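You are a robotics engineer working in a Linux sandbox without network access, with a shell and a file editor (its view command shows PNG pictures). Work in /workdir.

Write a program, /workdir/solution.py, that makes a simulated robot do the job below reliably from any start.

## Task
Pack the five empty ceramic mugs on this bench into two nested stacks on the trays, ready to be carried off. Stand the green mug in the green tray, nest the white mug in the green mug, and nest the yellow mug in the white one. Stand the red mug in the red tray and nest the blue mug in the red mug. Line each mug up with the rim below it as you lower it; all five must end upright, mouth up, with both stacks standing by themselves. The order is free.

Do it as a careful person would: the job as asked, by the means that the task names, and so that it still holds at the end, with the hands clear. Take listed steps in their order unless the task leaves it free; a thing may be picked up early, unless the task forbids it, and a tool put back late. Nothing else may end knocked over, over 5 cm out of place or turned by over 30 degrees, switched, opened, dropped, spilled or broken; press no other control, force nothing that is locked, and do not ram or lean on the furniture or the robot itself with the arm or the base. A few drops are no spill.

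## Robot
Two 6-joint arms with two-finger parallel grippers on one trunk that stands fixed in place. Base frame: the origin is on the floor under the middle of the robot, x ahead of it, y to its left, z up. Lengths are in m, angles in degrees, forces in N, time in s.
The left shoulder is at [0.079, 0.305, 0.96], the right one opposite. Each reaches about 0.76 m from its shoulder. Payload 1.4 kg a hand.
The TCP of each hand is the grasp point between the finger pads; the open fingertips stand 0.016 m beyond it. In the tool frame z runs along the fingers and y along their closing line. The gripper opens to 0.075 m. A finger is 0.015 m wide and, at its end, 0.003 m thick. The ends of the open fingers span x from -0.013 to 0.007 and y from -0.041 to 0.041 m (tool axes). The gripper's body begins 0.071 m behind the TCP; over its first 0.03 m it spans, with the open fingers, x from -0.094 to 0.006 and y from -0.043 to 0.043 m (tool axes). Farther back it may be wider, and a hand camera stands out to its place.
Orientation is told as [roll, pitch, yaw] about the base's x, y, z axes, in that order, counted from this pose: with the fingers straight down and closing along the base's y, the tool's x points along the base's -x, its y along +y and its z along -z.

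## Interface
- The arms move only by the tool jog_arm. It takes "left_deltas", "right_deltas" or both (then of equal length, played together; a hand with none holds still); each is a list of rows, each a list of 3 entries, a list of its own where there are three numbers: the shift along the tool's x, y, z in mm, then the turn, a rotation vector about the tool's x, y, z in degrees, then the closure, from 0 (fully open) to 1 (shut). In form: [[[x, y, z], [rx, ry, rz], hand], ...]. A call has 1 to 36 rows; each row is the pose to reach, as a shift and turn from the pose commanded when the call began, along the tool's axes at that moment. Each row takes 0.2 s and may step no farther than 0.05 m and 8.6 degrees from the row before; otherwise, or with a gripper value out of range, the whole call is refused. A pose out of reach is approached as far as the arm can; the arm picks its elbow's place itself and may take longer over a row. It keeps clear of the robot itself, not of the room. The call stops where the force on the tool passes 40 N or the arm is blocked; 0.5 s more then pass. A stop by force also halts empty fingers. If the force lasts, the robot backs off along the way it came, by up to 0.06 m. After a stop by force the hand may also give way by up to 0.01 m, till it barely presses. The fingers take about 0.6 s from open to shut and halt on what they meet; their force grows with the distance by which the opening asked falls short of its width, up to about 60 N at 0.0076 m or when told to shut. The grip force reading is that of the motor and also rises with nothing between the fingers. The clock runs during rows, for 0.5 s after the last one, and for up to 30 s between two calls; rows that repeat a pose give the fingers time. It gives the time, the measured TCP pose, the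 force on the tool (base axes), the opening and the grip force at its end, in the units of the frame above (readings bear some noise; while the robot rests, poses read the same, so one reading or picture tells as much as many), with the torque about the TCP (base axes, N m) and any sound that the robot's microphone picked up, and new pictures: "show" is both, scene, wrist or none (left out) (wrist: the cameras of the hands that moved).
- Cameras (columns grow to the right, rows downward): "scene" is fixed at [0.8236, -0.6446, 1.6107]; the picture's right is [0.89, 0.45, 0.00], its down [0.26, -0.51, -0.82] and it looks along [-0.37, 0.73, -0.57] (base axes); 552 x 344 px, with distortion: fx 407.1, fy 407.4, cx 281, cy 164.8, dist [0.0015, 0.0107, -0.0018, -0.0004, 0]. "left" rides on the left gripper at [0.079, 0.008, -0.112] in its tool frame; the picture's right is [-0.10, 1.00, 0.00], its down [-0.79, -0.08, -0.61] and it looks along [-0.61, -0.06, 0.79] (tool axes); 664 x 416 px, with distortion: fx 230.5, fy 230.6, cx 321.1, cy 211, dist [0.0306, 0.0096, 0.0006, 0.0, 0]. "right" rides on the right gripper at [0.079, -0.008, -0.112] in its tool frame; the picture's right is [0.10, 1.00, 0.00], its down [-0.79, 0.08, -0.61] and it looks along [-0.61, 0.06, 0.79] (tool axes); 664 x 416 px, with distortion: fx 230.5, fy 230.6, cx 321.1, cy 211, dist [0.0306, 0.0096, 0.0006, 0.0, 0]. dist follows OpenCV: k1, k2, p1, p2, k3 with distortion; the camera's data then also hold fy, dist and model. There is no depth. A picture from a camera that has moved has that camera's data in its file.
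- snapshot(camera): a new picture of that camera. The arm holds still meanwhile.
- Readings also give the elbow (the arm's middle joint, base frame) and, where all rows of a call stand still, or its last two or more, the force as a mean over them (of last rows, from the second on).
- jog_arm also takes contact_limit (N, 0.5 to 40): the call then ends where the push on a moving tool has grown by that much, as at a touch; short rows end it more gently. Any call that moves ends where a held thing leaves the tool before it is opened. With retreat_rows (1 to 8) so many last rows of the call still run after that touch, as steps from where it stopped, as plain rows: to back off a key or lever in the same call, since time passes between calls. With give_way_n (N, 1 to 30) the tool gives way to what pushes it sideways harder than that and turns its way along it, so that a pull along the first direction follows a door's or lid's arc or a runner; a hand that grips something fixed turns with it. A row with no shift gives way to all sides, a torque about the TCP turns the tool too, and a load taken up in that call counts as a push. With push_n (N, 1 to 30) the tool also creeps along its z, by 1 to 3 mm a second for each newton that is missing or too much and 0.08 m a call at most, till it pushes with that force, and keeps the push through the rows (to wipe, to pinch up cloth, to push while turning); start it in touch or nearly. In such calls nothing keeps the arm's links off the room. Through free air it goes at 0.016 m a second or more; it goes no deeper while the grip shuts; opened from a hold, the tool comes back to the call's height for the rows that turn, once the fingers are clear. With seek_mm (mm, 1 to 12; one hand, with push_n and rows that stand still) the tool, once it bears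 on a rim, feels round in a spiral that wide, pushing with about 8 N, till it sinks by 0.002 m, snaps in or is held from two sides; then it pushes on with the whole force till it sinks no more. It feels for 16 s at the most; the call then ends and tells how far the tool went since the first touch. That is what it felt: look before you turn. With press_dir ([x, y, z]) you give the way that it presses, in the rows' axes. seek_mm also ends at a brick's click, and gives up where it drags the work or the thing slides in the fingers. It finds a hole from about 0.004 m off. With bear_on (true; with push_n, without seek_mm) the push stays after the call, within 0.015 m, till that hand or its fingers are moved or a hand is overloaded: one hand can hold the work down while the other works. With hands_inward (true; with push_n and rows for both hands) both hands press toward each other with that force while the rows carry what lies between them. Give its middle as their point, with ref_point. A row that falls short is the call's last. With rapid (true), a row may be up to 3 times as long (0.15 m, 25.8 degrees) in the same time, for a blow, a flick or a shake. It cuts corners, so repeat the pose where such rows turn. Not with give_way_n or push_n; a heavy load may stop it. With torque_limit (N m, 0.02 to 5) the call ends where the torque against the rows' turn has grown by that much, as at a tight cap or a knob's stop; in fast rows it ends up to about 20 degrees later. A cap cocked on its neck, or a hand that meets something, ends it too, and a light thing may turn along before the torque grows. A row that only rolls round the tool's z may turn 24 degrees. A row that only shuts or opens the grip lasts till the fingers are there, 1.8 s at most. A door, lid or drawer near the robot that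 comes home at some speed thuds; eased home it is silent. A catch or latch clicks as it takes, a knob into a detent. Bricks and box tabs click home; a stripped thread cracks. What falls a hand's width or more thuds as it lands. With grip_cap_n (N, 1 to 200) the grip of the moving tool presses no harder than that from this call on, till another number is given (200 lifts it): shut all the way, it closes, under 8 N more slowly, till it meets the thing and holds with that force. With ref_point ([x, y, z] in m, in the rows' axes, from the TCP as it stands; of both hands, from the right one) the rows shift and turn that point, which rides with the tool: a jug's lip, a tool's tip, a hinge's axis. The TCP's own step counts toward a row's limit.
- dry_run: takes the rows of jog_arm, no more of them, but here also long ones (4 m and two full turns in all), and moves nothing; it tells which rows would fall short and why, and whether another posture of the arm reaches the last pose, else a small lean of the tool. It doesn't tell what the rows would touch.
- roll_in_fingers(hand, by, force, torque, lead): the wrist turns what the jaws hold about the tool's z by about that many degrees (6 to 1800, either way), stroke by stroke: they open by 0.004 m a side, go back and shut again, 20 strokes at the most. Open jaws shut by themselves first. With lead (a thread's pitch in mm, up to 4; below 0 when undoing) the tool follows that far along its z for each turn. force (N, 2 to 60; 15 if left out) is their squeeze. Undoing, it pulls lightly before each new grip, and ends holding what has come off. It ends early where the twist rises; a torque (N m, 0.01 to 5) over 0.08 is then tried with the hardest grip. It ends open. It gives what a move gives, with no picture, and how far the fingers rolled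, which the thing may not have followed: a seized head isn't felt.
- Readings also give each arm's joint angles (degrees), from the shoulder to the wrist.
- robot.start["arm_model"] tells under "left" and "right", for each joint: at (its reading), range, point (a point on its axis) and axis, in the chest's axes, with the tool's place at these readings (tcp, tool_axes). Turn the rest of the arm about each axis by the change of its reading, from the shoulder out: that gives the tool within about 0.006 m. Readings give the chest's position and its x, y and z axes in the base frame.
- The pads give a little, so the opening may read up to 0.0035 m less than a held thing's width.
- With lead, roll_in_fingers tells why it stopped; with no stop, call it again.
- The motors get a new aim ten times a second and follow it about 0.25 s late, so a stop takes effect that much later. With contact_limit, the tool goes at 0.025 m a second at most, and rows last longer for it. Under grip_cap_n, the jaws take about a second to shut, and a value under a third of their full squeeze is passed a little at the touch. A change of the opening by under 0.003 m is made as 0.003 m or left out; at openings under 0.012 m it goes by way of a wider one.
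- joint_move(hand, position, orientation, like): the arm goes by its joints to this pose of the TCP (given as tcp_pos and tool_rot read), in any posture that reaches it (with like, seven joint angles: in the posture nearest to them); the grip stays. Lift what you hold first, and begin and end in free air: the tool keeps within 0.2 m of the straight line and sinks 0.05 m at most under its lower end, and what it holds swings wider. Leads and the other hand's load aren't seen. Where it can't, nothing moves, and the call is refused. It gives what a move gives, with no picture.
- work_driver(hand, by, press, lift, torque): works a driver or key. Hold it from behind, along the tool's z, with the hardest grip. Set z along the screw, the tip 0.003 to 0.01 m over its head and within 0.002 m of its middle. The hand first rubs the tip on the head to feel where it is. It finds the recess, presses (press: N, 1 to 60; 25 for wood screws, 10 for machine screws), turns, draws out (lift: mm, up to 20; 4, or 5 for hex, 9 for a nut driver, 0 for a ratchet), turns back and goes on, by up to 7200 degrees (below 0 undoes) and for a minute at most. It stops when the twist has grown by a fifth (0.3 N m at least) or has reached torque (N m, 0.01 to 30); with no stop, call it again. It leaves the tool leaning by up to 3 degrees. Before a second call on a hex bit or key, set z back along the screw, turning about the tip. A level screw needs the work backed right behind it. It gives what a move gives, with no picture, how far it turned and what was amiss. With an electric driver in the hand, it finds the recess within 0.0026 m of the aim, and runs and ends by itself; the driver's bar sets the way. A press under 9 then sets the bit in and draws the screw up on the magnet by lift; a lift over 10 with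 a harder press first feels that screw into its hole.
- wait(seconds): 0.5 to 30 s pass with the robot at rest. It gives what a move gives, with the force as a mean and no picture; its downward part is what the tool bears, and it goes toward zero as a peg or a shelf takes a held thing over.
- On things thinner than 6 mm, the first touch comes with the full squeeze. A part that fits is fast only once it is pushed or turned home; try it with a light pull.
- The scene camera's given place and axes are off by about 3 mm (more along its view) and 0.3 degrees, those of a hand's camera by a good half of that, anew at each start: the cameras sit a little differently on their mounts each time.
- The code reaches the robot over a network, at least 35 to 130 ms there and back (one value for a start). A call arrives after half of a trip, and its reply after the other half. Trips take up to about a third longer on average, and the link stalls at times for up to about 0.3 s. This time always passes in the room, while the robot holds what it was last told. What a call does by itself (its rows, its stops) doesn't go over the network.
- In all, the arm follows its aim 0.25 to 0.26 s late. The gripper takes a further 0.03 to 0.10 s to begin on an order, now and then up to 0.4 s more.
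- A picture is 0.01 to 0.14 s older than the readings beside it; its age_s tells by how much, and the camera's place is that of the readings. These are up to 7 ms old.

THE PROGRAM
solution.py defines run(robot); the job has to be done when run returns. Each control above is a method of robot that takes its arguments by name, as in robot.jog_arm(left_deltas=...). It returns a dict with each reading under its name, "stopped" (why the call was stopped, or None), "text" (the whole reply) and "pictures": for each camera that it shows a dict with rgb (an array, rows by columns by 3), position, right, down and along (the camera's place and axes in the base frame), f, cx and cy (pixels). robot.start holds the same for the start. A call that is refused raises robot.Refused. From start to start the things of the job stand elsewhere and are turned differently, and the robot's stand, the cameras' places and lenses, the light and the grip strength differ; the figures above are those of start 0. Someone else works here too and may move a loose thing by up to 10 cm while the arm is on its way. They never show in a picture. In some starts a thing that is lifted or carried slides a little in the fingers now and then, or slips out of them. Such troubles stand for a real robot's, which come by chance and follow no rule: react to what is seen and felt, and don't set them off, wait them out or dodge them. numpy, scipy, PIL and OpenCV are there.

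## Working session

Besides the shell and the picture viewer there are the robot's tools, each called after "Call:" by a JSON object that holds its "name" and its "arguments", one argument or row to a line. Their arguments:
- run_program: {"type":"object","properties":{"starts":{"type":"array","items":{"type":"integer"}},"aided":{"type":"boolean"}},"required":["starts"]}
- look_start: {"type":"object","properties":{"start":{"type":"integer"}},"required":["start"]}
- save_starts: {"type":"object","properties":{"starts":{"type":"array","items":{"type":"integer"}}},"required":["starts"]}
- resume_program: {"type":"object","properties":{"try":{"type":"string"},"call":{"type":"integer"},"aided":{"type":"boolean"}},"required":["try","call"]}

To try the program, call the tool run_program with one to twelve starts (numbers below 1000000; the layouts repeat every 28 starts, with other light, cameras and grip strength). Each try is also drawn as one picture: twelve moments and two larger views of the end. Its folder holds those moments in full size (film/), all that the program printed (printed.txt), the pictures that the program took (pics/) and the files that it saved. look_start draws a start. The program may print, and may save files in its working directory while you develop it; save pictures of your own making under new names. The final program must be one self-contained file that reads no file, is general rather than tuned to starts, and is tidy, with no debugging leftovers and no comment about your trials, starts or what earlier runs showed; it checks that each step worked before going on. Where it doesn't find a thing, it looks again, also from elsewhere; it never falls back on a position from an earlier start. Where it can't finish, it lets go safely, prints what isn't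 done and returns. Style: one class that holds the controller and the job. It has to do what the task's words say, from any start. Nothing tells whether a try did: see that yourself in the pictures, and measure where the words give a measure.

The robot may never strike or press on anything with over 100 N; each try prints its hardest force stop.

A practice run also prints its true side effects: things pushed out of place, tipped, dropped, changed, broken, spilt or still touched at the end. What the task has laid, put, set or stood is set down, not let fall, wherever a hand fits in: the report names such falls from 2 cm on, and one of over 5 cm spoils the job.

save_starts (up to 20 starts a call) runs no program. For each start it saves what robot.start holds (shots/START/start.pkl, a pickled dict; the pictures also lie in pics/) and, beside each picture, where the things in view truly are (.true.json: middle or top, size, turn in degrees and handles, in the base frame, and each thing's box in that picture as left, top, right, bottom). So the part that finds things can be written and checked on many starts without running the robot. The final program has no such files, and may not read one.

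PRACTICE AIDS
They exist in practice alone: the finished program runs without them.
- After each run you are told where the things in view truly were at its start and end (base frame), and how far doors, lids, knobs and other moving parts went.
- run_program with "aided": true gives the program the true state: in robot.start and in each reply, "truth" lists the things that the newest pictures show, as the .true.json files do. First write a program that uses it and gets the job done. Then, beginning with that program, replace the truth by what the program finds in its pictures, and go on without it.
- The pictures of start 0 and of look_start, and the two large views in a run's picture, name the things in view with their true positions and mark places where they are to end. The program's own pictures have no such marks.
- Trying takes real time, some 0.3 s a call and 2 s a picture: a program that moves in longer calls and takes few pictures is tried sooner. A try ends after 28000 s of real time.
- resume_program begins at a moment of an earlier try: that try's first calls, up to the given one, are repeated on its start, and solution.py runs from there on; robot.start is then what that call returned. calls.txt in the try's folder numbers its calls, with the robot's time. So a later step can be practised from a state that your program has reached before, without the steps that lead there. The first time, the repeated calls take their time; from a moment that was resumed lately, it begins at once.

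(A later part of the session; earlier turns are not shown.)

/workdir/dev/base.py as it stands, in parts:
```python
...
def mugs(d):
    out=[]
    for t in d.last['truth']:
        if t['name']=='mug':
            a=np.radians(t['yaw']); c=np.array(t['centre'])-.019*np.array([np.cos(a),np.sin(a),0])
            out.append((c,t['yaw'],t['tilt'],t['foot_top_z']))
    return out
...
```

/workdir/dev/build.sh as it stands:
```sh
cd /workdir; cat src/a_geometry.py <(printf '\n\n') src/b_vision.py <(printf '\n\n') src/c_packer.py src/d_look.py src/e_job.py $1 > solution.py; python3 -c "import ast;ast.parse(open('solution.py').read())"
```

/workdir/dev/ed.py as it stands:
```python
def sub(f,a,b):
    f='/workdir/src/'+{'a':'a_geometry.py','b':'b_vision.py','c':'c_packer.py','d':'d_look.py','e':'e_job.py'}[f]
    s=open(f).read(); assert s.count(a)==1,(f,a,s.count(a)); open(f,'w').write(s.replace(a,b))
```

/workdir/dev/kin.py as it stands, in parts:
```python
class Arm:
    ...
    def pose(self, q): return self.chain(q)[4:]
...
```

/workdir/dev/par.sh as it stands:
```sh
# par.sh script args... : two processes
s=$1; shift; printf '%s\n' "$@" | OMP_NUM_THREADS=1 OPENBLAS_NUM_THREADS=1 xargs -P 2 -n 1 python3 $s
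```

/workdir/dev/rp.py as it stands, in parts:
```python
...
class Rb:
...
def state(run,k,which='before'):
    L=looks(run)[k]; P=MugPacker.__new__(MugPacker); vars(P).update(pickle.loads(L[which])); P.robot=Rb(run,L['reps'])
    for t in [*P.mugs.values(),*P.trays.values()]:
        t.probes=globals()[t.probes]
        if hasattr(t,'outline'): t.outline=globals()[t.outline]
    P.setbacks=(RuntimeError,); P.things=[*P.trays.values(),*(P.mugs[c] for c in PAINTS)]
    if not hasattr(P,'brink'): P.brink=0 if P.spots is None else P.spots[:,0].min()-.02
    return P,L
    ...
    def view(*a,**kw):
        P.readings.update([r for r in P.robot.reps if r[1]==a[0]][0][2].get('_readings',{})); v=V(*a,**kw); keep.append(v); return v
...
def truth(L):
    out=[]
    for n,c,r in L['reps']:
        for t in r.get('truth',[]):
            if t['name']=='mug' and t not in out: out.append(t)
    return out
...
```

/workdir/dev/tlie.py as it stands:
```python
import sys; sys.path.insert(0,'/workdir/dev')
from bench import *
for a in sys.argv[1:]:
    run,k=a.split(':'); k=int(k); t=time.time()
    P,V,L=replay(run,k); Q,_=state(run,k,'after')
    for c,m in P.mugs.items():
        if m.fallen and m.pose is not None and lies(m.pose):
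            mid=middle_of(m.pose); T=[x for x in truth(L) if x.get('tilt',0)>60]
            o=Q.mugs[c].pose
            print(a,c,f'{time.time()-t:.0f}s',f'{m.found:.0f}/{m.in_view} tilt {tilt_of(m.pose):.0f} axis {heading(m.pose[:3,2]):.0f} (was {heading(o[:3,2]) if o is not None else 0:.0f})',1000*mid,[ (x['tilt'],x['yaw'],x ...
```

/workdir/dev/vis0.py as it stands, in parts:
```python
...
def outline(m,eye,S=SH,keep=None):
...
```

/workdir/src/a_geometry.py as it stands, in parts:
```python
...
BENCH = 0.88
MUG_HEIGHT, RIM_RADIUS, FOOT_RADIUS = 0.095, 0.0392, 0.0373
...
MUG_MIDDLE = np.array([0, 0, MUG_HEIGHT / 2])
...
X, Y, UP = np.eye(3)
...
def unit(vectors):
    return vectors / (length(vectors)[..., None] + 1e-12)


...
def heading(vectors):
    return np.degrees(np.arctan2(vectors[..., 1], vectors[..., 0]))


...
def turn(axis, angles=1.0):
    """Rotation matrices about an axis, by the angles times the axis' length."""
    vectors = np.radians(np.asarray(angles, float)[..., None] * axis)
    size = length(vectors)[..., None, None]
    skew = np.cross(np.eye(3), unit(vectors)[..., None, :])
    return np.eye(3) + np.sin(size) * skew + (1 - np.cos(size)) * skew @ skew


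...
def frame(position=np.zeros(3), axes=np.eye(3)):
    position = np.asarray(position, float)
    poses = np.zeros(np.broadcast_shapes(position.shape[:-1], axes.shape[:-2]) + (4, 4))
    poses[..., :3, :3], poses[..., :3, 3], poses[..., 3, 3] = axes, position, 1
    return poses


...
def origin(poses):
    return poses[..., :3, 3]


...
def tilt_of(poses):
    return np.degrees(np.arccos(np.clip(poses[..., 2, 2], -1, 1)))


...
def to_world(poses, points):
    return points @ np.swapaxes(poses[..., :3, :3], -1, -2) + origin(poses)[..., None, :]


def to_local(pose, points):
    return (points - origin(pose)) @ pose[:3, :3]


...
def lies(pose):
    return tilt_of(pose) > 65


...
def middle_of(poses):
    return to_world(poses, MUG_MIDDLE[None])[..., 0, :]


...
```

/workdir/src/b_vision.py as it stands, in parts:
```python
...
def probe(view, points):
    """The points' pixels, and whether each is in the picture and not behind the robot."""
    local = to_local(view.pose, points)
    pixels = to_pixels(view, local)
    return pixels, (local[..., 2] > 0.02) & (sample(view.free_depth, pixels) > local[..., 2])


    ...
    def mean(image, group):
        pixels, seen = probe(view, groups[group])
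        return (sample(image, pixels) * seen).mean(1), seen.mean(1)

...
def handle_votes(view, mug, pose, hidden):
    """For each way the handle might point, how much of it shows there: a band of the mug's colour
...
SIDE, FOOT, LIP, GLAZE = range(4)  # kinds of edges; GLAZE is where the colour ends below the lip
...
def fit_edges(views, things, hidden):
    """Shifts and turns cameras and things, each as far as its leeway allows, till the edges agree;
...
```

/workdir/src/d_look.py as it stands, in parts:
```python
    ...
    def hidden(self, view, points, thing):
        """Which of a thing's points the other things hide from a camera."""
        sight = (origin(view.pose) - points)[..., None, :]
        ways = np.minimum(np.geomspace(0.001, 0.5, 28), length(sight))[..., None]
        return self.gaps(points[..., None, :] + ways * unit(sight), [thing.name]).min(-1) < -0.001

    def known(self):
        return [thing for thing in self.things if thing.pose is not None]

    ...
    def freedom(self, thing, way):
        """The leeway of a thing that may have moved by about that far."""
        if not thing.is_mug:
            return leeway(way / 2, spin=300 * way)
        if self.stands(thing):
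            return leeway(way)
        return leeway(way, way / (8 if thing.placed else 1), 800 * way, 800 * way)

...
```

View /workdir/dev/s.png

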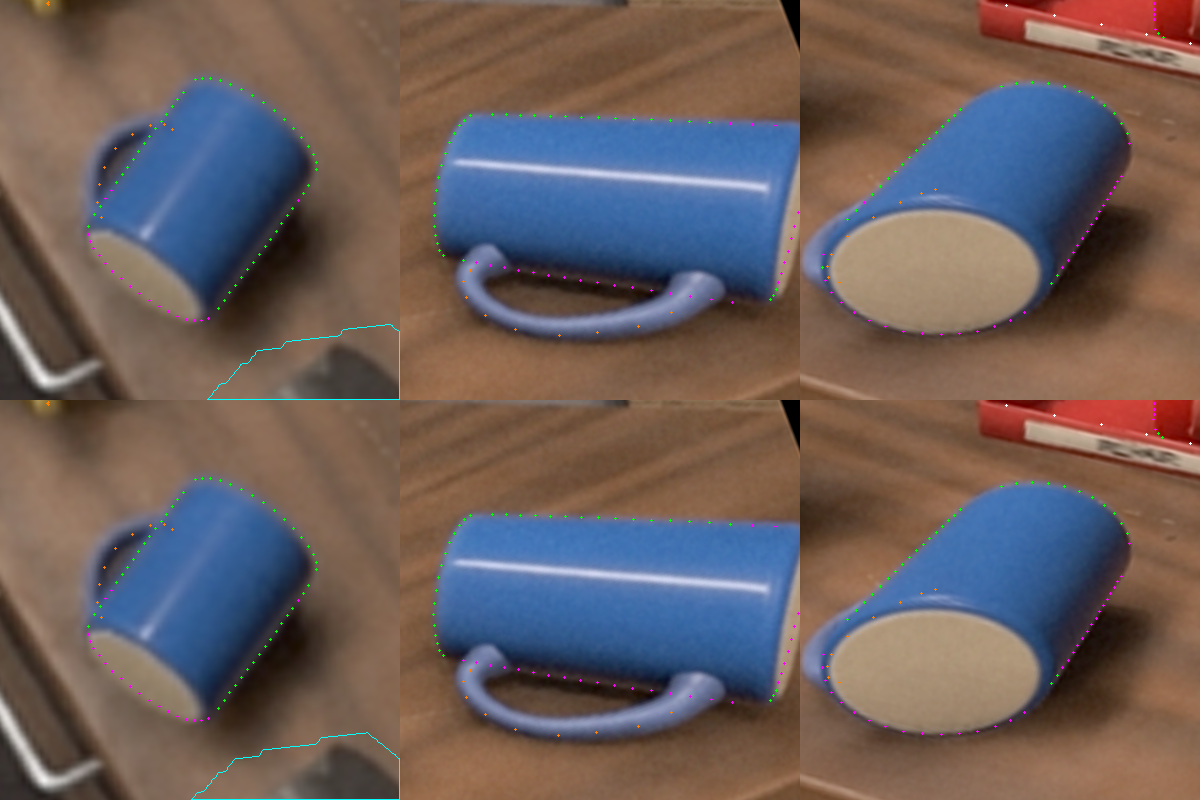

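```bash
cd /workdir && python3 - <<'E'
import sys; sys.path.insert(0,'dev')
from ed import sub
sub('b','''SIDE, FOOT, LIP, GLAZE = range(4)  # kinds of edges; GLAZE is where the colour ends below the lip
''','''SIDE, END, GLAZE = range(3)  # kinds of edges; GLAZE is where the colour stops short of an end
''')
sub('b','''    for kind, radius, height, fillet in ((FOOT, FOOT_RADIUS - 0.004, 0.004, 0.004),
                                         (LIP, RIM_RADIUS - 0.002, MUG_HEIGHT - 0.002, 0.002),
                                         (GLAZE, 0.0385, 0.0938, 0)):
        centres = out * radius + height * UP
        level, above = ((eye - centres) * out).sum(1), eye[2] - height
        normals = unit(abs(level)[:, None] * UP - (above * np.sign(level))[:, None] * out)
        normals *= -1 if kind == FOOT else 1
        if kind == GLAZE:
            visible = (level > 0) & (above > 0.08 * level)
''','''    for kind, radius, height, fillet in ((END, FOOT_RADIUS - 0.004, 0.004, 0.004),
                                         (END, RIM_RADIUS - 0.002, MUG_HEIGHT - 0.002, 0.002),
                                         (GLAZE, SOLE, 0, 0), (GLAZE, 0.0385, 0.0938, 0)):
        centres, sign = out * radius + height * UP, np.sign(height - MUG_HEIGHT / 2)
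        level, above = ((eye - centres) * out).sum(1), eye[2] - height
        normals = sign * unit(abs(level)[:, None] * UP - (above * np.sign(level))[:, None] * out)
        if kind == GLAZE:
            visible = (level > 0) & (sign * above > 0.08 * level)
''')
sub('b','''    # From above, the lip is a thin line that is brighter than what lies round it.
    bright = (kinds == LIP) & (eye[2] > MUG_HEIGHT), (kinds == GLAZE) & (thing.colour == 'white')
''','''    # The end that faces the eye, lip or bare foot, is brighter than what lies round it.
    bright = (kinds == END) & facing, (kinds == GLAZE) & (thing.colour == 'white')
''')
sub('b','''    points, normals = to_world(thing.pose, points), normals @ thing.pose[:3, :3].T
    pixels, seen = probe(view, points)
    seen[seen] = ~hidden(view, points[seen], thing)
    points, normals, kinds, pixels = points[seen], normals[seen], kinds[seen], pixels[seen]
''','''    facing=np.where(points[:,2]>MUG_HEIGHT/2,eye[2]>MUG_HEIGHT,eye[2]<0)
    points, normals = to_world(thing.pose, points), normals @ thing.pose[:3, :3].T
    pixels, seen = probe(view, points)
    seen[seen] = ~hidden(view, points[seen], thing)
    points, normals, kinds, pixels = points[seen], normals[seen], kinds[seen], pixels[seen]
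    facing=facing[seen]
''')
sub('a','SEAT_DEPTH = 0.0034\n','SEAT_DEPTH = 0.0034\nSOLE = 0.034\n')
E
cat > dev/t1.py <<'E'
import sys; sys.path.insert(0,'/workdir/dev')
import rp
from bench import *
def both(run,k):
    Q,L=state(run,k,'after'); P,_=state(run,k)
    reps=L['reps'][-3:]; Q.robot=Rb(run,reps); 
    for c,m in Q.mugs.items():
        if m.fallen and m.pose is not None and lies(m.pose):
            V=[Q.view(r[1]) for r in reps]; saved=[dict(vars(p)) for p in V+Q.things]; s=f'{run}:{k} {c}'
            T=[x for x in truth(L) if x.get('tilt',0)>60]
            for sole in(.032,.033,.034,.035,.036):
              rp.SOLE=sole; s+=f'\n  {sole}'
              for flip in(0,1):
                for p,d in zip(V+Q.things,saved): vars(p).update(d)
                mid=middle_of(m.pose); mid[2]=BENCH+.0382
                m.pose=frame(mid,turn(UP,heading(m.pose[:3,2])+180*flip)@turn(Y,89))@frame(-MUG_MIDDLE); m.leeway=Q.freedom(m,.008)
                r=fit_edges(V,Q.known(),Q.hidden); h=sum(handle_votes(v,m,m.pose,Q.hidden) for v in V).max()
                s+=f' | {r:.0f} {m.found:.0f}/{m.in_view} t{tilt_of(m.pose):.0f} h{h:.2f}'
            print(s,flush=True)
for a in sys.argv[1:]: r,k=a.split(':'); both(r,int(k))
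E
bash dev/par.sh dev/t1.py 041_start129:16 041_start129:24 041_start129:31 041_start129:41 030_start115:9 030_start118:50 030_start119:14 034_start126:15 035_start132:47 020_start6:0
```

```text
041_start129:24 blue
  0.032 | 421 143/225 t97 h0.29 | 465 188/234 t89 h0.58
  0.033 | 421 143/225 t97 h0.29 | 462 187/234 t89 h0.57
  0.034 | 421 143/225 t97 h0.29 | 461 183/234 t89 h0.56
  0.035 | 421 143/225 t97 h0.29 | 451 177/236 t89 h0.55
  0.036 | 421 143/225 t97 h0.29 | 449 173/236 t89 h0.55
041_start129:16 blue
  0.032 | 404 129/218 t97 h0.21 | 454 185/238 t90 h0.73
  0.033 | 404 129/218 t97 h0.21 | 454 183/236 t89 h0.73
  0.034 | 404 129/218 t97 h0.21 | 451 179/238 t89 h0.75
  0.035 | 404 129/218 t97 h0.21 | 447 174/236 t89 h0.73
  0.036 | 404 129/218 t97 h0.21 | 444 171/236 t89 h0.73
041_start129:41 blue
  0.032 | 460 190/235 t90 h0.94 | 434 163/240 t94 h0.38
  0.033 | 460 190/235 t90 h0.94 | 438 167/240 t94 h0.38
  0.034 | 460 190/235 t90 h0.94 | 439 171/240 t94 h0.37
  0.035 | 460 190/235 t90 h0.94 | 443 173/240 t93 h0.38
  0.036 | 460 190/235 t90 h0.94 | 449 177/240 t93 h0.37
041_start129:31 blue
  0.032 | 453 186/234 t89 h0.53 | 414 142/222 t97 h0.22
  0.033 | 452 185/234 t89 h0.55 | 414 142/222 t97 h0.22
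  0.034 | 452 184/234 t89 h0.55 | 414 142/222 t97 h0.22
  0.035 | 444 176/234 t89 h0.55 | 414 142/222 t97 h0.22
  0.036 | 442 173/234 t89 h0.56 | 414 142/222 t97 h0.22
030_start115:9 red
  0.032 | 436 127/157 t90 h0.71 | 411 104/156 t96 h0.27
  0.033 | 436 128/157 t90 h0.71 | 411 104/154 t96 h0.27
  0.034 | 435 126/157 t90 h0.71 | 411 104/154 t95 h0.30
  0.035 | 436 126/157 t90 h0.71 | 411 104/154 t95 h0.30
  0.036 | 436 125/157 t90 h0.71 | 412 105/155 t94 h0.33
030_start118:50 blue
  0.032 | 303 75/109 t89 h0.93 | 280 56/105 t98 h0.38
  0.033 | 303 76/109 t88 h0.93 | 280 56/105 t98 h0.38
  0.034 | 301 75/109 t88 h0.92 | 280 56/105 t98 h0.38
  0.035 | 298 72/109 t87 h0.90 | 280 56/105 t98 h0.38
  0.036 | 293 69/109 t87 h0.82 | 280 56/105 t98 h0.38
034_start126:15 blue
  0.032 | 504 131/146 t89 h0.36 | 485 109/146 t93 h0.34
  0.033 | 504 131/146 t89 h0.36 | 484 109/147 t93 h0.38
  0.034 | 504 131/146 t89 h0.36 | 475 101/143 t94 h0.38
  0.035 | 504 131/146 t89 h0.36 | 479 106/146 t91 h0.37
  0.036 | 504 131/146 t89 h0.36 | 480 107/146 t91 h0.37
030_start119:14 blue
  0.032 | 505 144/193 t89 h0.70 | 475 113/186 t96 h0.48
  0.033 | 504 144/192 t89 h0.70 | 474 112/187 t95 h0.49
  0.034 | 503 142/191 t89 h0.70 | 475 114/187 t95 h0.49
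  0.035 | 501 140/192 t88 h0.70 | 474 113/185 t95 h0.49
  0.036 | 501 140/194 t88 h0.70 | 474 112/185 t95 h0.49
035_start132:47 blue
  0.032 | 410 99/131 t91 h0.47 | 413 102/124 t95 h0.31
  0.033 | 410 99/131 t91 h0.47 | 416 104/124 t95 h0.30
  0.034 | 409 98/131 t91 h0.47 | 417 105/124 t94 h0.30
  0.035 | 409 98/131 t91 h0.47 | 415 104/124 t94 h0.28
  0.036 | 407 98/131 t91 h0.47 | 417 105/124 t93 h0.27
020_start6:0 white
  0.032 | 413 139/184 t90 h0.90 | 417 143/182 t92 h0.44
  0.033 | 413 139/184 t90 h0.90 | 417 143/182 t92 h0.44
  0.034 | 416 139/184 t90 h0.90 | 417 143/182 t92 h0.44
  0.035 | 415 139/184 t90 h0.90 | 417 143/182 t92 h0.44
  0.036 | 415 138/184 t90 h0.90 | 417 143/182 t92 h0.44
```

```bash
cd /workdir && python3 - <<'E'
import sys; sys.path.insert(0,'dev')
from ed import sub
sub('a','SOLE = 0.034\n','')
sub('b','''SIDE, END, GLAZE = range(3)  # kinds of edges; GLAZE is where the colour stops short of an end
''','''# Kinds of edges: between a thing's colour and what lies behind it, round the pale end of a mug
# that faces the eye (its lip or its bare foot), and where the glaze stops short of that end.
PLAIN, PALE, GLAZE = range(3)
''')
sub('b','heights[:, None] * UP, out, SIDE)','heights[:, None] * UP, out, PLAIN)')
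sub('b','np.full(len(far), SIDE)','np.full(len(far), PLAIN)')
sub('b','''    for kind, radius, height, fillet in ((END, FOOT_RADIUS - 0.004, 0.004, 0.004),
                                         (END, RIM_RADIUS - 0.002, MUG_HEIGHT - 0.002, 0.002),
                                         (GLAZE, SOLE, 0, 0), (GLAZE, 0.0385, 0.0938, 0)):
        centres, sign = out * radius + height * UP, np.sign(height - MUG_HEIGHT / 2)
        level, above = ((eye - centres) * out).sum(1), eye[2] - height
        normals = sign * unit(abs(level)[:, None] * UP - (above * np.sign(level))[:, None] * out)
        if kind == GLAZE:
            visible = (level > 0) & (sign * above > 0.08 * level)
        else:
            visible = (normals * out).sum(1) > 0
''','''    for radius, height, fillet in ((FOOT_RADIUS - 0.004, 0.004, 0.004), (0.0325, 0, 0),
                                   (RIM_RADIUS - 0.002, MUG_HEIGHT - 0.002, 0.002),
                                   (0.0385, 0.0938, 0)):
        centres, sign = out * radius + height * UP, np.sign(height - MUG_HEIGHT / 2)
        level, above = ((eye - centres) * out).sum(1), eye[2] - height
        normals = sign * unit(abs(level)[:, None] * UP - (above * np.sign(level))[:, None] * out)
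        if fillet:
            kind, visible = PALE if sign * above > fillet else PLAIN, (normals * out).sum(1) > 0
        else:
            kind, visible = GLAZE, (level > 0) & (sign * above > 0.08 * level)
''')
sub('b','''    # The end that faces the eye, lip or bare foot, is brighter than what lies round it.
    bright = (kinds == END) & facing, (kinds == GLAZE) & (thing.colour == 'white')
''','''    # These edges show by their brightness rather than by the thing's colour.
    bright = kinds == PALE, (kinds == GLAZE) & (thing.colour == 'white')
''')
sub('b','''    facing=np.where(points[:,2]>MUG_HEIGHT/2,eye[2]>MUG_HEIGHT,eye[2]<0)
''','')
sub('b','''    facing=facing[seen]
''','')
sub('b','''    eye = to_local(thing.pose, origin(view.pose))
    points, normals, kinds = thing.outline(eye)
''','''    points, normals, kinds = thing.outline(to_local(thing.pose, origin(view.pose)))
''')
sub('d','votes.max() + 0.2:','votes.max() + 0.15:')
E
grep -n "eye" src/b_vision.py | sed -n 1,40p; bash dev/par.sh dev/tlie.py 041_start129:16 030_start115:9 030_start115:28 030_start118:50 030_start119:14 030_start119:49 034_start126:15 035_start132:47 035_start132:65 020_start6:0
```

```text
86:def mug_probes(poses, eye):
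88:    also the sine of the angle from which the eye looks into the mouth."""
89:    sight = ((eye - origin(poses))[:, None] @ poses[:, :3, :3])[:, 0] - MUG_HEIGHT * UP
96:def tray_probes(poses, eye):
100:    far = (((eye - walls) * normals).sum(-1) < 0)[..., None]
170:    return pose @ tipped(np.eye(4), MUG_HUB, turns, np.stack(grid(*[(-step, 0, step)] * 3), 1))
216:# that faces the eye (its lip or its bare foot), and where the glaze stops short of that end.
220:def mug_outline(eye):
221:    """The edges of a mug for an eye in its axes: points, their outward normals and their kinds."""
224:    grazing = np.degrees(np.arccos(radii / max(length(eye[:2]), 0.04)))
226:             for out in (toward(heading(eye) - grazing), toward(heading(eye) + grazing))]
227:    out = toward(heading(eye) + np.arange(-175, 180, 10))
232:        level, above = ((eye - centres) * out).sum(1), eye[2] - height
244:def tray_outline(eye):
246:    far = (((eye - WALL_POINTS) * WALL_NORMALS).sum(1) < 0)[:, None]
248:    normals = unit(np.cross(eye - points, np.cross(UP, WALL_NORMALS)))
268:    rates = (project(view, points[:, None] + 1e-4 * np.eye(3)) - pixels[:, None]) / 1e-4
350:            ride = changes[carriers[j]] if j in carriers else np.eye(4)
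030_start115:9 red 21s 129/157 tilt 90 axis -93 (was -93) [ 444.8 -166.3  917.4] [(89, 177.0, [0.426, -0.157, 0.911])]
041_start129:16 blue 23s 185/238 tilt 89 axis 24 (was -157) [467.4 -37.2 916.8] [(89, 114.0, [0.453, -0.023, 0.911])]
030_start115:28 red 25s 117/146 tilt 90 axis -93 (was -93) [ 445.4 -166.4  917.3] [(89, 177.0, [0.426, -0.157, 0.911])]
030_start118:50 blue 31s 76/109 tilt 89 axis 15 (was 15) [ 492.  -186.5  918. ] [(89, 104.0, [0.477, -0.176, 0.911])]
030_start119:14 blue 16s 144/192 tilt 89 axis 60 (was 60) [ 540.7 -310.3  916.5] [(89, 150.0, [0.524, -0.3, 0.911])]
034_start126:15 blue 19s 130/146 tilt 89 axis -124 (was -124) [ 425.8 -390.5  917.6] [(89, 146.0, [0.416, -0.379, 0.91])]
030_start119:49 blue 45s 145/185 tilt 89 axis 60 (was 60) [ 540.5 -310.6  916.6] [(89, 150.0, [0.524, -0.3, 0.911])]
035_start132:47 blue 24s 103/124 tilt 95 axis 10 (was -169) [ 402.6 -442.9  915.9] [(90, 101.0, [0.401, -0.428, 0.91])]
035_start132:65 blue 9s 84/113 tilt 90 axis -171 (was -171) [ 403.2 -442.8  916.6] [(90, 101.0, [0.401, -0.428, 0.91])]
020_start6:0 white 18s 140/184 tilt 89 axis 6 (was 6) [517.7 330.  917.7] [(89, 95.0, [0.521, 0.342, 0.911])]
```

```bash
cd /workdir && python3 - <<'E'
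import sys; sys.path.insert(0,'dev')
from ed import sub
sub('b','''    return sum(thing.found - 0.25 * thing.in_view for thing in things) - stiffness @ moved ** 2 / 2''',
'''    # A mug widens toward its mouth, so one that lies is unlikely to slope down that way.
    return sum(thing.found - 0.25 * thing.in_view - 4 * max(tilt_of(thing.pose) - 91, 0)
               for thing in things) - stiffness @ moved ** 2 / 2''')
E
bash dev/par.sh dev/tlie.py 041_start129:16 030_start115:9 030_start118:50 030_start119:14 034_start126:15 035_start132:47 035_start132:65 020_start6:0; sed -n 216,242p src/b_vision.py
cat > dev/t2.py <<'E'
import glob,numpy as np
rows=[]
for f in glob.glob('/workdir/runs/041_start*/exp.txt'):
    for l in open(f):
        p=[list(map(float,x.split())) for x in l.split('|')]
        rows.append(p)
for v in range(4):
    R=[r for r in rows if r[0][0]==v]; ok=[r for r in R if len(r)==3]
    print(v,len(R),'rej',len(R)-len(ok),'tilt',sorted(int(r[2][4]) for r in ok),'lean',np.round(np.mean([r[2][3] for r in ok]),2),'dz',np.mean([r[2][5] for r in ok]).round(2))
E
python3 dev/t2.py
```

```text
030_start115:9 red 20s 129/157 tilt 90 axis -93 (was -93) [ 444.8 -166.3  917.4] [(89, 177.0, [0.426, -0.157, 0.911])]
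041_start129:16 blue 23s 185/238 tilt 89 axis 24 (was -157) [467.4 -37.2 916.8] [(89, 114.0, [0.453, -0.023, 0.911])]
030_start119:14 blue 17s 144/192 tilt 89 axis 60 (was 60) [ 540.7 -310.3  916.5] [(89, 150.0, [0.524, -0.3, 0.911])]
030_start118:50 blue 32s 76/109 tilt 89 axis 15 (was 15) [ 492.  -186.5  918. ] [(89, 104.0, [0.477, -0.176, 0.911])]
034_start126:15 blue 13s 130/146 tilt 89 axis -124 (was -124) [ 425.8 -390.5  917.6] [(89, 146.0, [0.416, -0.379, 0.91])]
035_start132:65 blue 7s 84/113 tilt 90 axis -171 (was -171) [ 403.2 -442.8  916.6] [(90, 101.0, [0.401, -0.428, 0.91])]
035_start132:47 blue 24s 99/131 tilt 91 axis -169 (was -169) [ 404.3 -441.6  916.5] [(90, 101.0, [0.401, -0.428, 0.91])]
020_start6:0 white 14s 139/184 tilt 90 axis 6 (was 6) [517.1 329.9 918.1] [(89, 95.0, [0.521, 0.342, 0.911])]
# that faces the eye (its lip or its bare foot), and where the glaze stops short of that end.
PLAIN, PALE, GLAZE = range(3)


def mug_outline(eye):
    """The edges of a mug for an eye in its axes: points, their outward normals and their kinds."""
    heights = np.linspace(0.008, 0.088, 17)
    radii = np.interp(heights, (0, 0.05), (FOOT_RADIUS, RIM_RADIUS))
    grazing = np.degrees(np.arccos(radii / max(length(eye[:2]), 0.04)))
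    edges = [(out * radii[:, None] + heights[:, None] * UP, out, PLAIN)
             for out in (toward(heading(eye) - grazing), toward(heading(eye) + grazing))]
    out = toward(heading(eye) + np.arange(-175, 180, 10))
    for radius, height, fillet in ((FOOT_RADIUS - 0.004, 0.004, 0.004), (0.0325, 0, 0),
                                   (RIM_RADIUS - 0.002, MUG_HEIGHT - 0.002, 0.002),
                                   (0.0385, 0.0938, 0)):
        centres, sign = out * radius + height * UP, np.sign(height - MUG_HEIGHT / 2)
        level, above = ((eye - centres) * out).sum(1), eye[2] - height
        normals = sign * unit(abs(level)[:, None] * UP - (above * np.sign(level))[:, None] * out)
        if fillet:
            kind, visible = PALE if sign * above > fillet else PLAIN, (normals * out).sum(1) > 0
        else:
            kind, visible = GLAZE, (level > 0) & (sign * above > 0.08 * level)
        visible &= abs(normals[:, 2]) > 0.3
        edges.append(((centres + fillet * normals)[visible], normals[visible], kind))
    points, normals = (np.vstack([edge[i] for edge in edges]) for i in (0, 1))
    return points, normals, np.concatenate([np.full(len(edge[0]), edge[2]) for edge in edges])

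0 24 rej 2 tilt [0, 0, 0, 0, 0, 0, 1, 1, 1, 1, 1, 1, 1, 1, 1, 1, 1, 1, 1, 2, 2, 4] lean 0.46 dz 91.95
1 24 rej 2 tilt [0, 0, 0, 1, 1, 1, 1, 1, 1, 1, 1, 2, 2, 2, 3, 4, 5, 5, 5, 5, 5, 6] lean 2.57 dz 91.32
2 24 rej 1 tilt [0, 0, 0, 0, 0, 0, 0, 0, 0, 1, 1, 1, 1, 1, 1, 1, 1, 1, 1, 1, 2, 2, 3] lean 0.17 dz 92.0
3 24 rej 2 tilt [0, 0, 0, 0, 1, 1, 1, 1, 1, 1, 1, 1, 1, 2, 2, 2, 3, 5, 5, 5, 5, 6] lean 2.18 dz 91.5
```

```bash
cd /workdir && sed -i 's/^VARIANTS=.*/VARIANTS=[(0,0),(-.0015,0),(-.003,0),(-.0015,1)]/' dev/exp_nest.py && cat dev/hook_log.py dev/exp_nest.py > /tmp/h.py && bash dev/build.sh /tmp/h.py
```

```text
(no output)
```

Call:
{"name": "run_program", "arguments": {
  "starts": [151,147,143,146,134],
  "aided": true
}}

```text
start 151: the program ran to its end; ended at 1420 s after 769 calls; force stops 0; side effects: none; picture: runs/042_start151/film.png
truly, at the start (base frame, m): mug middle [0.435, 0.028, 0.927], turned 90.0 degrees; passed tray top [0.595, 0.03, 0.883], turned 0.0 degrees; mug middle [0.482, 0.29, 0.927], turned 57.0 degrees; mug middle [0.499, -0.11, 0.927], turned 3.0 degrees; mug middle [0.435, -0.268, 0.927], turned -90.0 degrees; repair tray top [0.67, -0.271, 0.883], turned -5.0 degrees; mug middle [0.604, -0.434, 0.927], turned 26.0 degrees; record bench beige drawer middle [0.555, 0.305, 0.757], slid to 0.0 (shut 0.0, open 0.34); record bench black drawer middle [0.555, -0.275, 0.757], slid to 0.0 (shut 0.0, open 0.34); velvet brush middle [0.507, 0.605, 0.896], turned -90.0 degrees; repair tray middle [0.67, -0.271, 0.895], turned -5.0 degrees; passed tray middle [0.595, 0.03, 0.895], turned 0.0 degrees; record cleaner pump button middle [0.682, 0.225, 1.014], slid to -0.0 (shut 0.0, open 0.003)
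truly, at the end (base frame, m): mug middle [0.435, 0.028, 0.927], turned 90.0 degrees; passed tray top [0.595, 0.03, 0.883], turned 0.0 degrees; mug middle [0.482, 0.29, 0.927], turned 57.0 degrees; mug middle [0.499, -0.11, 0.927], turned 3.0 degrees; mug middle [0.66, -0.277, 0.931], turned -174.0 degrees; repair tray top [0.671, -0.271, 0.883], turned -5.0 degrees; mug middle [0.659, -0.277, 1.022], turned -175.0 degrees; record cleaner vacuum switch middle [0.672, 0.285, 1.022], turned to -0.0 degrees (shut 0.0, open 50.0); record cleaner pump button middle [0.682, 0.225, 1.014], slid to -0.0 (shut 0.0, open 0.003); repair tray middle [0.671, -0.271, 0.895], turned -5.0 degrees; velvet brush middle [0.507, 0.605, 0.896], turned -90.0 degrees; record bench beige drawer middle [0.555, 0.305, 0.757], slid to 0.0 (shut 0.0, open 0.34); velvet lips middle [0.761, 0.225, 1.034], slid to -0.0 (shut 0.0, open 0.005); record cleaner motor switch middle [0.672, 0.555, 1.022], turned to -0.0 degrees (shut 0.0, open 50.0); record bench black drawer middle [0.555, -0.275, 0.757], slid to 0.0 (shut 0.0, open 0.34); passed tray middle [0.595, 0.03, 0.895], turned 0.0 degrees
truly, parts that move: record bench beige drawer slides from 0 (shut) to 340 (open) mm: 0 at the start, 0 to 0 on the way, 0 at the end; record bench black drawer slides from 0 (shut) to 340 (open) mm: 0 at the start, 0 to 0 on the way, 0 at the end; record cleaner pump button slides from 0 (shut) to 3 (open) mm: -0 at the start, -0 to -0 on the way, -0 at the end; record cleaner vacuum switch turns from 0 (shut) to 50 (open) degrees: -0 at the start, -0 to -0 on the way, -0 at the end; record cleaner motor switch turns from 0 (shut) to 50 (open) degrees: -0 at the start, -0 to -0 on the way, -0 at the end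; velvet lips slides from 0 (shut) to 5 (open) mm: -0 at the start, -0 to -0 on the way, -0 at the end; suction wand turns from 0 (shut) to 85 (open) degrees: 0 at the start, 0 to 0 on the way, 0 at the end
Not in place: green mug, white mug, yellow mug, blue mug

start 147: the program ran to its end; ended at 1482 s after 787 calls; force stops 0; side effects: none; picture: runs/042_start147/film.png
truly, at the start (base frame, m): mug middle [0.46, 0.165, 0.927], turned 79.0 degrees; passed tray top [0.666, 0.128, 0.883], turned 179.0 degrees; mug middle [0.587, 0.313, 0.927], turned -78.0 degrees; mug middle [0.452, 0.009, 0.927], turned -65.0 degrees; mug middle [0.453, -0.135, 0.927], turned 167.0 degrees; repair tray top [0.681, -0.061, 0.883], turned -176.0 degrees; mug middle [0.649, -0.422, 0.927], turned 16.0 degrees; record bench beige drawer middle [0.555, 0.455, 0.757], slid to 0.0 (shut 0.0, open 0.34); record bench black drawer middle [0.555, -0.125, 0.757], slid to 0.0 (shut 0.0, open 0.34); passed tray middle [0.666, 0.128, 0.895], turned 179.0 degrees; record cleaner pump button middle [0.682, 0.375, 1.014], slid to -0.0 (shut 0.0, open 0.003); repair tray middle [0.681, -0.061, 0.895], turned -176.0 degrees
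truly, at the end (base frame, m): mug middle [0.46, 0.165, 0.927], turned 79.0 degrees; passed tray top [0.666, 0.128, 0.883], turned 179.0 degrees; mug middle [0.587, 0.313, 0.927], turned -78.0 degrees; mug middle [0.452, 0.009, 0.927], turned -65.0 degrees; mug middle [0.676, -0.068, 0.931], turned -155.0 degrees; repair tray top [0.682, -0.061, 0.883], turned -176.0 degrees; mug middle [0.676, -0.068, 1.023], turned -158.0 degrees; record cleaner pump button middle [0.682, 0.375, 1.014], slid to -0.0 (shut 0.0, open 0.003); record cleaner vacuum switch middle [0.672, 0.435, 1.022], turned to -0.0 degrees (shut 0.0, open 50.0); velvet lips middle [0.761, 0.375, 1.034], slid to -0.0 (shut 0.0, open 0.005); passed tray middle [0.666, 0.128, 0.895], turned 179.0 degrees
truly, parts that move: record bench beige drawer slides from 0 (shut) to 340 (open) mm: 0 at the start, 0 to 0 on the way, 0 at the end; record bench black drawer slides from 0 (shut) to 340 (open) mm: 0 at the start, 0 to 0 on the way, 0 at the end; record cleaner pump button slides from 0 (shut) to 3 (open) mm: -0 at the start, -0 to -0 on the way, -0 at the end; record cleaner vacuum switch turns from 0 (shut) to 50 (open) degrees: -0 at the start, -0 to -0 on the way, -0 at the end; velvet lips slides from 0 (shut) to 5 (open) mm: -0 at the start, -0 to -0 on the way, -0 at the end; suction wand turns from 0 (shut) to 85 (open) degrees: 0 at the start, 0 to 0 on the way, 0 at the end
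Not in place: green mug, white mug, yellow mug, blue mug

start 143: the program ran to its end; ended at 1618 s after 805 calls; force stops 0; side effects: none; picture: runs/042_start143/film.png
truly, at the start (base frame, m): mug middle [0.399, 0.224, 0.927], turned 23.0 degrees; passed tray top [0.699, 0.223, 0.883], turned -96.0 degrees; mug middle [0.507, 0.368, 0.927], turned -53.0 degrees; mug middle [0.437, 0.099, 0.927], turned 18.0 degrees; mug middle [0.474, -0.046, 0.927], turned -73.0 degrees; repair tray top [0.701, -0.036, 0.883], turned 20.0 degrees; mug middle [0.508, -0.218, 0.927], turned 93.0 degrees; record bench beige drawer middle [0.505, 0.655, 0.757], slid to 0.0 (shut 0.0, open 0.34); record bench black drawer middle [0.505, 0.075, 0.757], slid to 0.0 (shut 0.0, open 0.34); record cleaner pump button middle [0.632, 0.575, 1.014], slid to -0.0 (shut 0.0, open 0.003); passed tray middle [0.699, 0.223, 0.895], turned -96.0 degrees
truly, at the end (base frame, m): mug middle [0.399, 0.224, 0.927], turned 23.0 degrees; passed tray top [0.699, 0.223, 0.883], turned -96.0 degrees; mug middle [0.507, 0.368, 0.927], turned -53.0 degrees; mug middle [0.437, 0.099, 0.927], turned 18.0 degrees; mug middle [0.684, -0.043, 0.931], turned -162.0 degrees; repair tray top [0.7, -0.037, 0.883], turned 20.0 degrees; mug middle [0.685, -0.044, 1.023], turned -158.0 degrees; record cleaner pump button middle [0.632, 0.575, 1.014], slid to -0.0 (shut 0.0, open 0.003); passed tray middle [0.699, 0.223, 0.895], turned -96.0 degrees; record cleaner vacuum switch middle [0.622, 0.635, 1.022], turned to -0.0 degrees (shut 0.0, open 50.0)
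truly, parts that move: record bench beige drawer slides from 0 (shut) to 340 (open) mm: 0 at the start, 0 to 0 on the way, 0 at the end; record bench black drawer slides from 0 (shut) to 340 (open) mm: 0 at the start, 0 to 0 on the way, 0 at the end; record cleaner pump button slides from 0 (shut) to 3 (open) mm: -0 at the start, -0 to -0 on the way, -0 at the end; record cleaner vacuum switch turns from 0 (shut) to 50 (open) degrees: -0 at the start, -0 to -0 on the way, -0 at the end
Not in place: green mug, white mug, yellow mug, blue mug

start 146: the program ran to its end; ended at 1395 s after 749 calls; force stops 0; side effects: none; picture: runs/042_start146/film.png
truly, at the start (base frame, m): mug middle [0.397, 0.252, 0.927], turned 180.0 degrees; passed tray top [0.6, 0.131, 0.883], turned 0.0 degrees; mug middle [0.524, 0.294, 0.927], turned -69.0 degrees; mug middle [0.452, -0.049, 0.927], turned 176.0 degrees; mug middle [0.404, -0.231, 0.927], turned -143.0 degrees; repair tray top [0.639, -0.167, 0.883], turned -93.0 degrees; mug middle [0.558, -0.339, 0.927], turned 0.0 degrees; record bench beige drawer middle [0.505, 0.555, 0.757], slid to 0.0 (shut 0.0, open 0.34); passed tray middle [0.6, 0.131, 0.895], turned 0.0 degrees; repair tray middle [0.639, -0.167, 0.895], turned -93.0 degrees; record bench black drawer middle [0.505, -0.025, 0.757], slid to 0.0 (shut 0.0, open 0.34)
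truly, at the end (base frame, m): mug middle [0.397, 0.252, 0.927], turned 180.0 degrees; passed tray top [0.6, 0.131, 0.883], turned 0.0 degrees; mug middle [0.524, 0.294, 0.927], turned -69.0 degrees; mug middle [0.452, -0.049, 0.927], turned 176.0 degrees; mug middle [0.636, -0.173, 0.931], turned -156.0 degrees; repair tray top [0.639, -0.167, 0.883], turned -93.0 degrees; mug middle [0.635, -0.17, 1.023], turned -165.0 degrees; record cleaner pump button middle [0.632, 0.475, 1.014], slid to -0.0 (shut 0.0, open 0.003); record cleaner vacuum switch middle [0.622, 0.535, 1.022], turned to -0.0 degrees (shut 0.0, open 50.0); passed tray middle [0.6, 0.131, 0.895], turned 0.0 degrees; repair tray middle [0.639, -0.167, 0.895], turned -93.0 degrees; velvet lips middle [0.711, 0.475, 1.034], slid to -0.0 (shut 0.0, open 0.005); suction wand middle [0.75, 0.476, 1.043], turned to 0.0 degrees (shut 0.0, open 85.0)
truly, parts that move: record bench beige drawer slides from 0 (shut) to 340 (open) mm: 0 at the start, 0 to 0 on the way, 0 at the end; record bench black drawer slides from 0 (shut) to 340 (open) mm: 0 at the start, 0 to 0 on the way, 0 at the end; record cleaner pump button slides from 0 (shut) to 3 (open) mm: -0 at the start, -0 to -0 on the way, -0 at the end; record cleaner vacuum switch turns from 0 (shut) to 50 (open) degrees: -0 at the start, -0 to -0 on the way, -0 at the end; suction wand turns from 0 (shut) to 85 (open) degrees: 0 at the start, 0 to 0 on the way, 0 at the end; velvet lips slides from 0 (shut) to 5 (open) mm: -0 at the start, -0 to -0 on the way, -0 at the end
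Not in place: green mug, white mug, yellow mug, blue mug

start 134: the program ran to its end; ended at 1455 s after 773 calls; force stops 0; side effects: none; picture: runs/042_start134/film.png
truly, at the start (base frame, m): mug middle [0.483, 0.307, 0.927], turned -111.0 degrees; passed tray top [0.722, 0.223, 0.883], turned 173.0 degrees; mug middle [0.453, 0.577, 0.927], turned 151.0 degrees; mug middle [0.528, 0.156, 0.927], turned 0.0 degrees; mug middle [0.462, -0.012, 0.927], turned 117.0 degrees; repair tray top [0.633, -0.016, 0.883], turned 87.0 degrees; mug middle [0.685, -0.263, 0.927], turned -30.0 degrees; record bench beige drawer middle [0.555, 0.505, 0.757], slid to 0.0 (shut 0.0, open 0.34); record bench black drawer middle [0.555, -0.075, 0.757], slid to 0.0 (shut 0.0, open 0.34); record cleaner pump button middle [0.682, 0.425, 1.014], slid to -0.0 (shut 0.0, open 0.003); passed tray middle [0.722, 0.223, 0.895], turned 173.0 degrees; repair tray middle [0.633, -0.016, 0.895], turned 87.0 degrees
truly, at the end (base frame, m): mug middle [0.483, 0.307, 0.927], turned -111.0 degrees; passed tray top [0.722, 0.223, 0.883], turned 173.0 degrees; mug middle [0.453, 0.577, 0.927], turned 151.0 degrees; mug middle [0.528, 0.156, 0.927], turned 0.0 degrees; mug middle [0.628, -0.029, 0.931], turned -134.0 degrees; repair tray top [0.633, -0.016, 0.883], turned 87.0 degrees; mug middle [0.624, -0.023, 1.023], turned -155.0 degrees; record cleaner pump button middle [0.682, 0.425, 1.014], slid to -0.0 (shut 0.0, open 0.003); record cleaner vacuum switch middle [0.672, 0.485, 1.022], turned to -0.0 degrees (shut 0.0, open 50.0); velvet lips middle [0.761, 0.425, 1.034], slid to -0.0 (shut 0.0, open 0.005); passed tray middle [0.722, 0.223, 0.895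], turned 173.0 degrees
truly, parts that move: record bench beige drawer slides from 0 (shut) to 340 (open) mm: 0 at the start, 0 to 0 on the way, 0 at the end; record bench black drawer slides from 0 (shut) to 340 (open) mm: 0 at the start, 0 to 0 on the way, 0 at the end; record cleaner pump button slides from 0 (shut) to 3 (open) mm: -0 at the start, -0 to -0 on the way, -0 at the end; velvet lips slides from 0 (shut) to 5 (open) mm: -0 at the start, -0 to -0 on the way, -0 at the end; record cleaner vacuum switch turns from 0 (shut) to 50 (open) degrees: -0 at the start, -0 to -0 on the way, -0 at the end; suction wand turns from 0 (shut) to 85 (open) degrees: 0 at the start, 0 to 0 on the way, 0 at the end
Not in place: green mug, white mug, yellow mug, blue mug
```

```bash
cd /workdir; sed -i 's/041_start/042_start/' dev/t2.py && python3 dev/t2.py; cat runs/042_start*/exp.txt | sort -s -k1,1 | cut -d'|' -f2- | awk '{printf "%-62s%s",$0,(NR%2?"":"\n")}'
```

```text
0 20 rej 2 tilt [0, 0, 0, 0, 0, 0, 0, 1, 1, 1, 1, 1, 1, 1, 1, 2, 5, 5] lean 1.47 dz 91.72
1 20 rej 2 tilt [0, 0, 0, 0, 0, 0, 0, 1, 1, 1, 1, 1, 1, 1, 1, 1, 2, 2] lean 0.43 dz 92.06
2 20 rej 0 tilt [0, 0, 0, 1, 1, 1, 1, 1, 1, 1, 1, 1, 1, 1, 1, 1, 1, 2, 2, 2] lean -0.09 dz 92.1
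3 20 rej 0 tilt [0, 0, 0, 0, 0, 1, 1, 1, 1, 1, 1, 1, 1, 1, 1, 1, 2, 2, 3, 7] lean 0.36 dz 91.95
 0.8 0.2 -2.5 0.1 0 92 | 0.7 -0.2 -1.1 0.5 0 92                0.3 0.2 -1.3 0.2 0 91 | -0.2 0.0 -1.5 2.0 1 92               
 0.8 0.1 -2.7 0.2 0 92 | 0.5 0.0 -2.2 0.7 0 92                 -4.1 0.6 0.3 1.1 1 95                                        
 -0.0 0.5 -2.4 -0.1 0 92 | -0.1 0.6 -2.5 -0.1 0 92             0.0 0.0 -1.6 0.1 0 92 | -0.1 0.3 -1.9 0.1 0 92               
 0.3 0.2 -1.2 0.2 0 91 | -0.0 0.5 -1.4 0.0 0 92                0.1 0.1 -1.9 0.2 0 92 | 0.0 -0.3 -2.1 0.2 0 92               
 0.1 0.8 -2.7 0.7 1 92 | -0.4 0.8 1.3 1.9 1 92                 0.9 0.5 -1.6 -0.1 1 92 | 0.9 0.3 -0.8 -0.1 1 92              
 0.1 0.6 -2.5 0.3 1 92 | -0.4 0.3 -1.9 1.0 1 92                0.1 0.3 -2.4 0.5 1 92 | -0.3 0.3 -1.8 1.1 1 92               
 0.2 -0.0 -2.5 -0.3 1 91 | -1.2 0.5 -2.0 3.2 2 91              -0.4 0.0 -0.9 0.6 0 91 | -2.6 0.5 -1.7 6.2 5 90              
 0.3 -0.3 -2.6 0.3 0 92 | 0.3 -0.2 -2.4 1.0 1 92               0.4 -0.1 -2.9 0.1 0 92 | 0.8 0.0 -2.5 -0.3 0 92              
 0.8 0.0 -1.5 0.3 1 92 | -0.2 0.4 0.1 1.6 1 92                 0.1 0.2 -1.8 0.4 0 91 | -1.7 -0.5 -1.2 5.4 5 90              
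 0.1 -0.2 -1.6 0.7 0 92 | -0.2 -0.2 -1.5 2.1 1 92              -2.8 2.0 1.4 1.0 0 95                                        
 -2.4 1.2 1.2 0.6 1 94                                         1.2 0.1 -1.0 0.2 0 92 | -0.3 0.3 0.0 1.9 0 92                
 1.9 0.8 -0.9 -0.1 1 93 | 1.5 0.3 -1.3 -0.8 2 92               1.3 0.5 -1.1 -0.3 1 92 | 1.1 0.2 -1.2 -0.1 1 92              
 -0.0 -0.0 -1.6 0.0 0 92 | -0.1 0.2 -1.6 0.1 0 92              0.6 0.2 -1.1 -0.2 1 91 | 0.4 0.4 -2.4 -0.9 1 92              
 0.5 0.1 -1.3 -0.5 1 92 | 0.2 0.3 -1.3 -0.3 1 92               0.2 0.1 -1.5 0.0 0 92 | 0.3 0.2 -1.2 -0.2 0 92               
 -2.2 1.9 1.3 0.8 1 94                                         1.3 0.8 -1.2 -1.1 2 93 | 1.6 0.5 -0.7 -1.2 2 93              
 0.2 0.1 -1.6 0.1 1 92 | -0.4 0.1 -1.9 0.8 1 92                -0.1 0.6 -2.7 0.3 1 92 | 0.0 0.1 -1.0 0.3 1 92               
 1.3 -0.0 -2.5 -0.7 1 92 | 1.1 -0.2 -0.8 -0.3 1 92             0.4 -0.4 -1.5 0.5 0 92 | 0.2 -0.3 -1.2 1.1 0 92              
 0.7 -0.1 -2.6 -0.0 0 92 | 0.9 0.1 -2.3 -0.6 0 92              0.5 -0.1 -2.8 -0.2 0 92 | -0.4 -0.2 -1.3 1.9 1 92            
 0.3 0.1 -1.9 0.0 1 91 | 0.2 -0.4 -1.6 1.8 1 92                0.5 0.0 -1.8 0.3 0 92 | 0.1 -0.2 -1.7 1.6 0 92               
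 1.0 -0.3 -1.9 0.1 1 92 | 0.8 -0.4 -1.2 0.6 0 92               0.5 0.1 -1.5 -0.3 1 91 | 0.2 -0.2 -1.5 2.0 1 92              
 0.6 0.3 -2.6 0.2 1 92 | -0.2 0.4 -2.3 0.9 1 92                1.3 0.6 -2.6 -0.2 1 92 | 0.8 0.3 -2.3 0.1 1 92               
 1.0 0.3 -3.0 -0.4 1 92 | 0.4 -0.0 -1.6 0.5 1 92               1.3 0.4 -1.6 -1.4 2 93 | 1.5 0.2 -1.1 -1.6 2 93              
 -0.3 0.2 -1.6 0.5 0 92 | -0.2 0.2 -1.4 0.5 0 92               1.2 0.6 -0.9 -0.4 1 92 | 0.5 0.6 -1.3 -1.3 2 92              
 0.6 0.5 -1.3 -0.1 0 91 | 0.1 0.0 -1.2 -0.2 0 92               0.3 0.3 -1.5 0.0 0 91 | 0.0 0.3 -2.3 -0.2 1 92               
 1.3 0.5 -1.2 -0.3 1 92 | 1.2 0.1 -0.7 -0.3 1 92               0.6 0.6 -0.8 -0.1 1 92 | 0.2 0.1 -2.4 0.6 1 92               
 0.6 0.6 -2.3 -0.1 1 91 | 0.2 0.4 -1.6 0.3 1 92                2.1 0.4 -0.8 -0.4 1 92 | 1.4 0.2 -0.1 -1.9 2 93              
 1.5 -0.2 -2.2 -0.6 1 92 | 0.9 -0.2 -1.7 -0.0 1 92             1.2 -0.1 -2.4 -0.5 1 92 | 1.4 -0.1 -2.0 -1.1 1 92            
 1.2 -0.1 -2.6 -0.5 1 92 | 0.8 -0.1 -0.8 -0.1 1 92             0.8 -0.3 -1.5 -0.5 1 92 | 0.9 -0.1 -2.2 -0.8 1 92            
 0.4 -0.1 -1.6 0.4 1 92 | 0.4 -0.3 -1.4 1.4 1 92               0.9 -0.1 -1.1 -0.2 1 92 | 0.9 -0.5 -0.6 -0.2 1 92            
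 0.3 -0.0 -1.7 0.4 1 92 | 0.2 -0.3 -1.4 1.3 0 92               1.2 -0.3 -1.3 -0.1 1 92 | 0.8 -0.3 -1.0 0.3 1 92             
 1.5 0.4 -1.1 0.1 1 92 | -0.2 0.5 -0.0 1.6 1 92                -0.5 -0.1 -1.3 0.8 0 91 | -1.6 -0.5 -0.9 3.7 2 91            
 0.9 0.2 -1.2 -0.6 1 92 | 1.6 0.0 -1.2 -1.1 1 92               1.1 0.3 -1.2 -0.3 1 92 | 1.0 0.0 -1.1 -0.2 1 92              
 0.4 0.5 -1.2 -0.1 0 92 | 0.4 0.3 -1.2 -0.6 1 92               0.7 0.5 -0.9 -0.1 0 92 | 0.2 0.6 -1.5 -0.5 1 92              
 3.0 2.6 0.8 -0.8 1 95 | 1.6 3.2 -1.9 -3.9 7 93                0.1 0.0 -1.5 -0.1 0 92 | 0.3 0.4 -1.3 -0.2 0 92              
 0.5 0.4 -1.7 0.3 1 92 | 1.0 0.1 -0.8 0.1 1 92                 0.4 0.5 -0.9 -0.0 1 92 | -0.4 0.4 -2.0 1.2 1 92              
 0.0 0.5 -2.5 0.4 1 92 | -0.3 0.3 -2.0 1.0 1 92                0.6 0.4 -1.1 -0.9 2 91 | 0.6 0.3 -2.9 -0.6 2 92              
 0.8 -0.1 -2.6 -0.5 1 92 | 0.9 -0.1 -2.0 -0.4 0 92             0.4 -0.2 -2.5 -0.1 1 92 | 0.1 0.1 -2.3 0.7 0 92              
 1.2 -0.0 -2.6 -1.0 1 92 | 1.0 -0.4 -0.9 -0.4 1 92             0.4 0.1 -2.7 -0.5 1 92 | 0.5 0.1 -2.8 -0.0 0 92              
 0.0 0.2 -1.4 0.4 0 91 | 0.1 0.0 -1.2 2.1 1 92                 0.6 0.0 -1.4 0.1 1 92 | 0.7 -0.4 -1.5 0.7 0 92               
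 0.6 -0.3 -1.9 -0.2 1 92 | 0.7 -0.5 -1.2 0.3 1 92              -0.5 0.1 -1.9 0.5 0 91 | -0.7 -0.0 -1.7 3.7 3 91             
```

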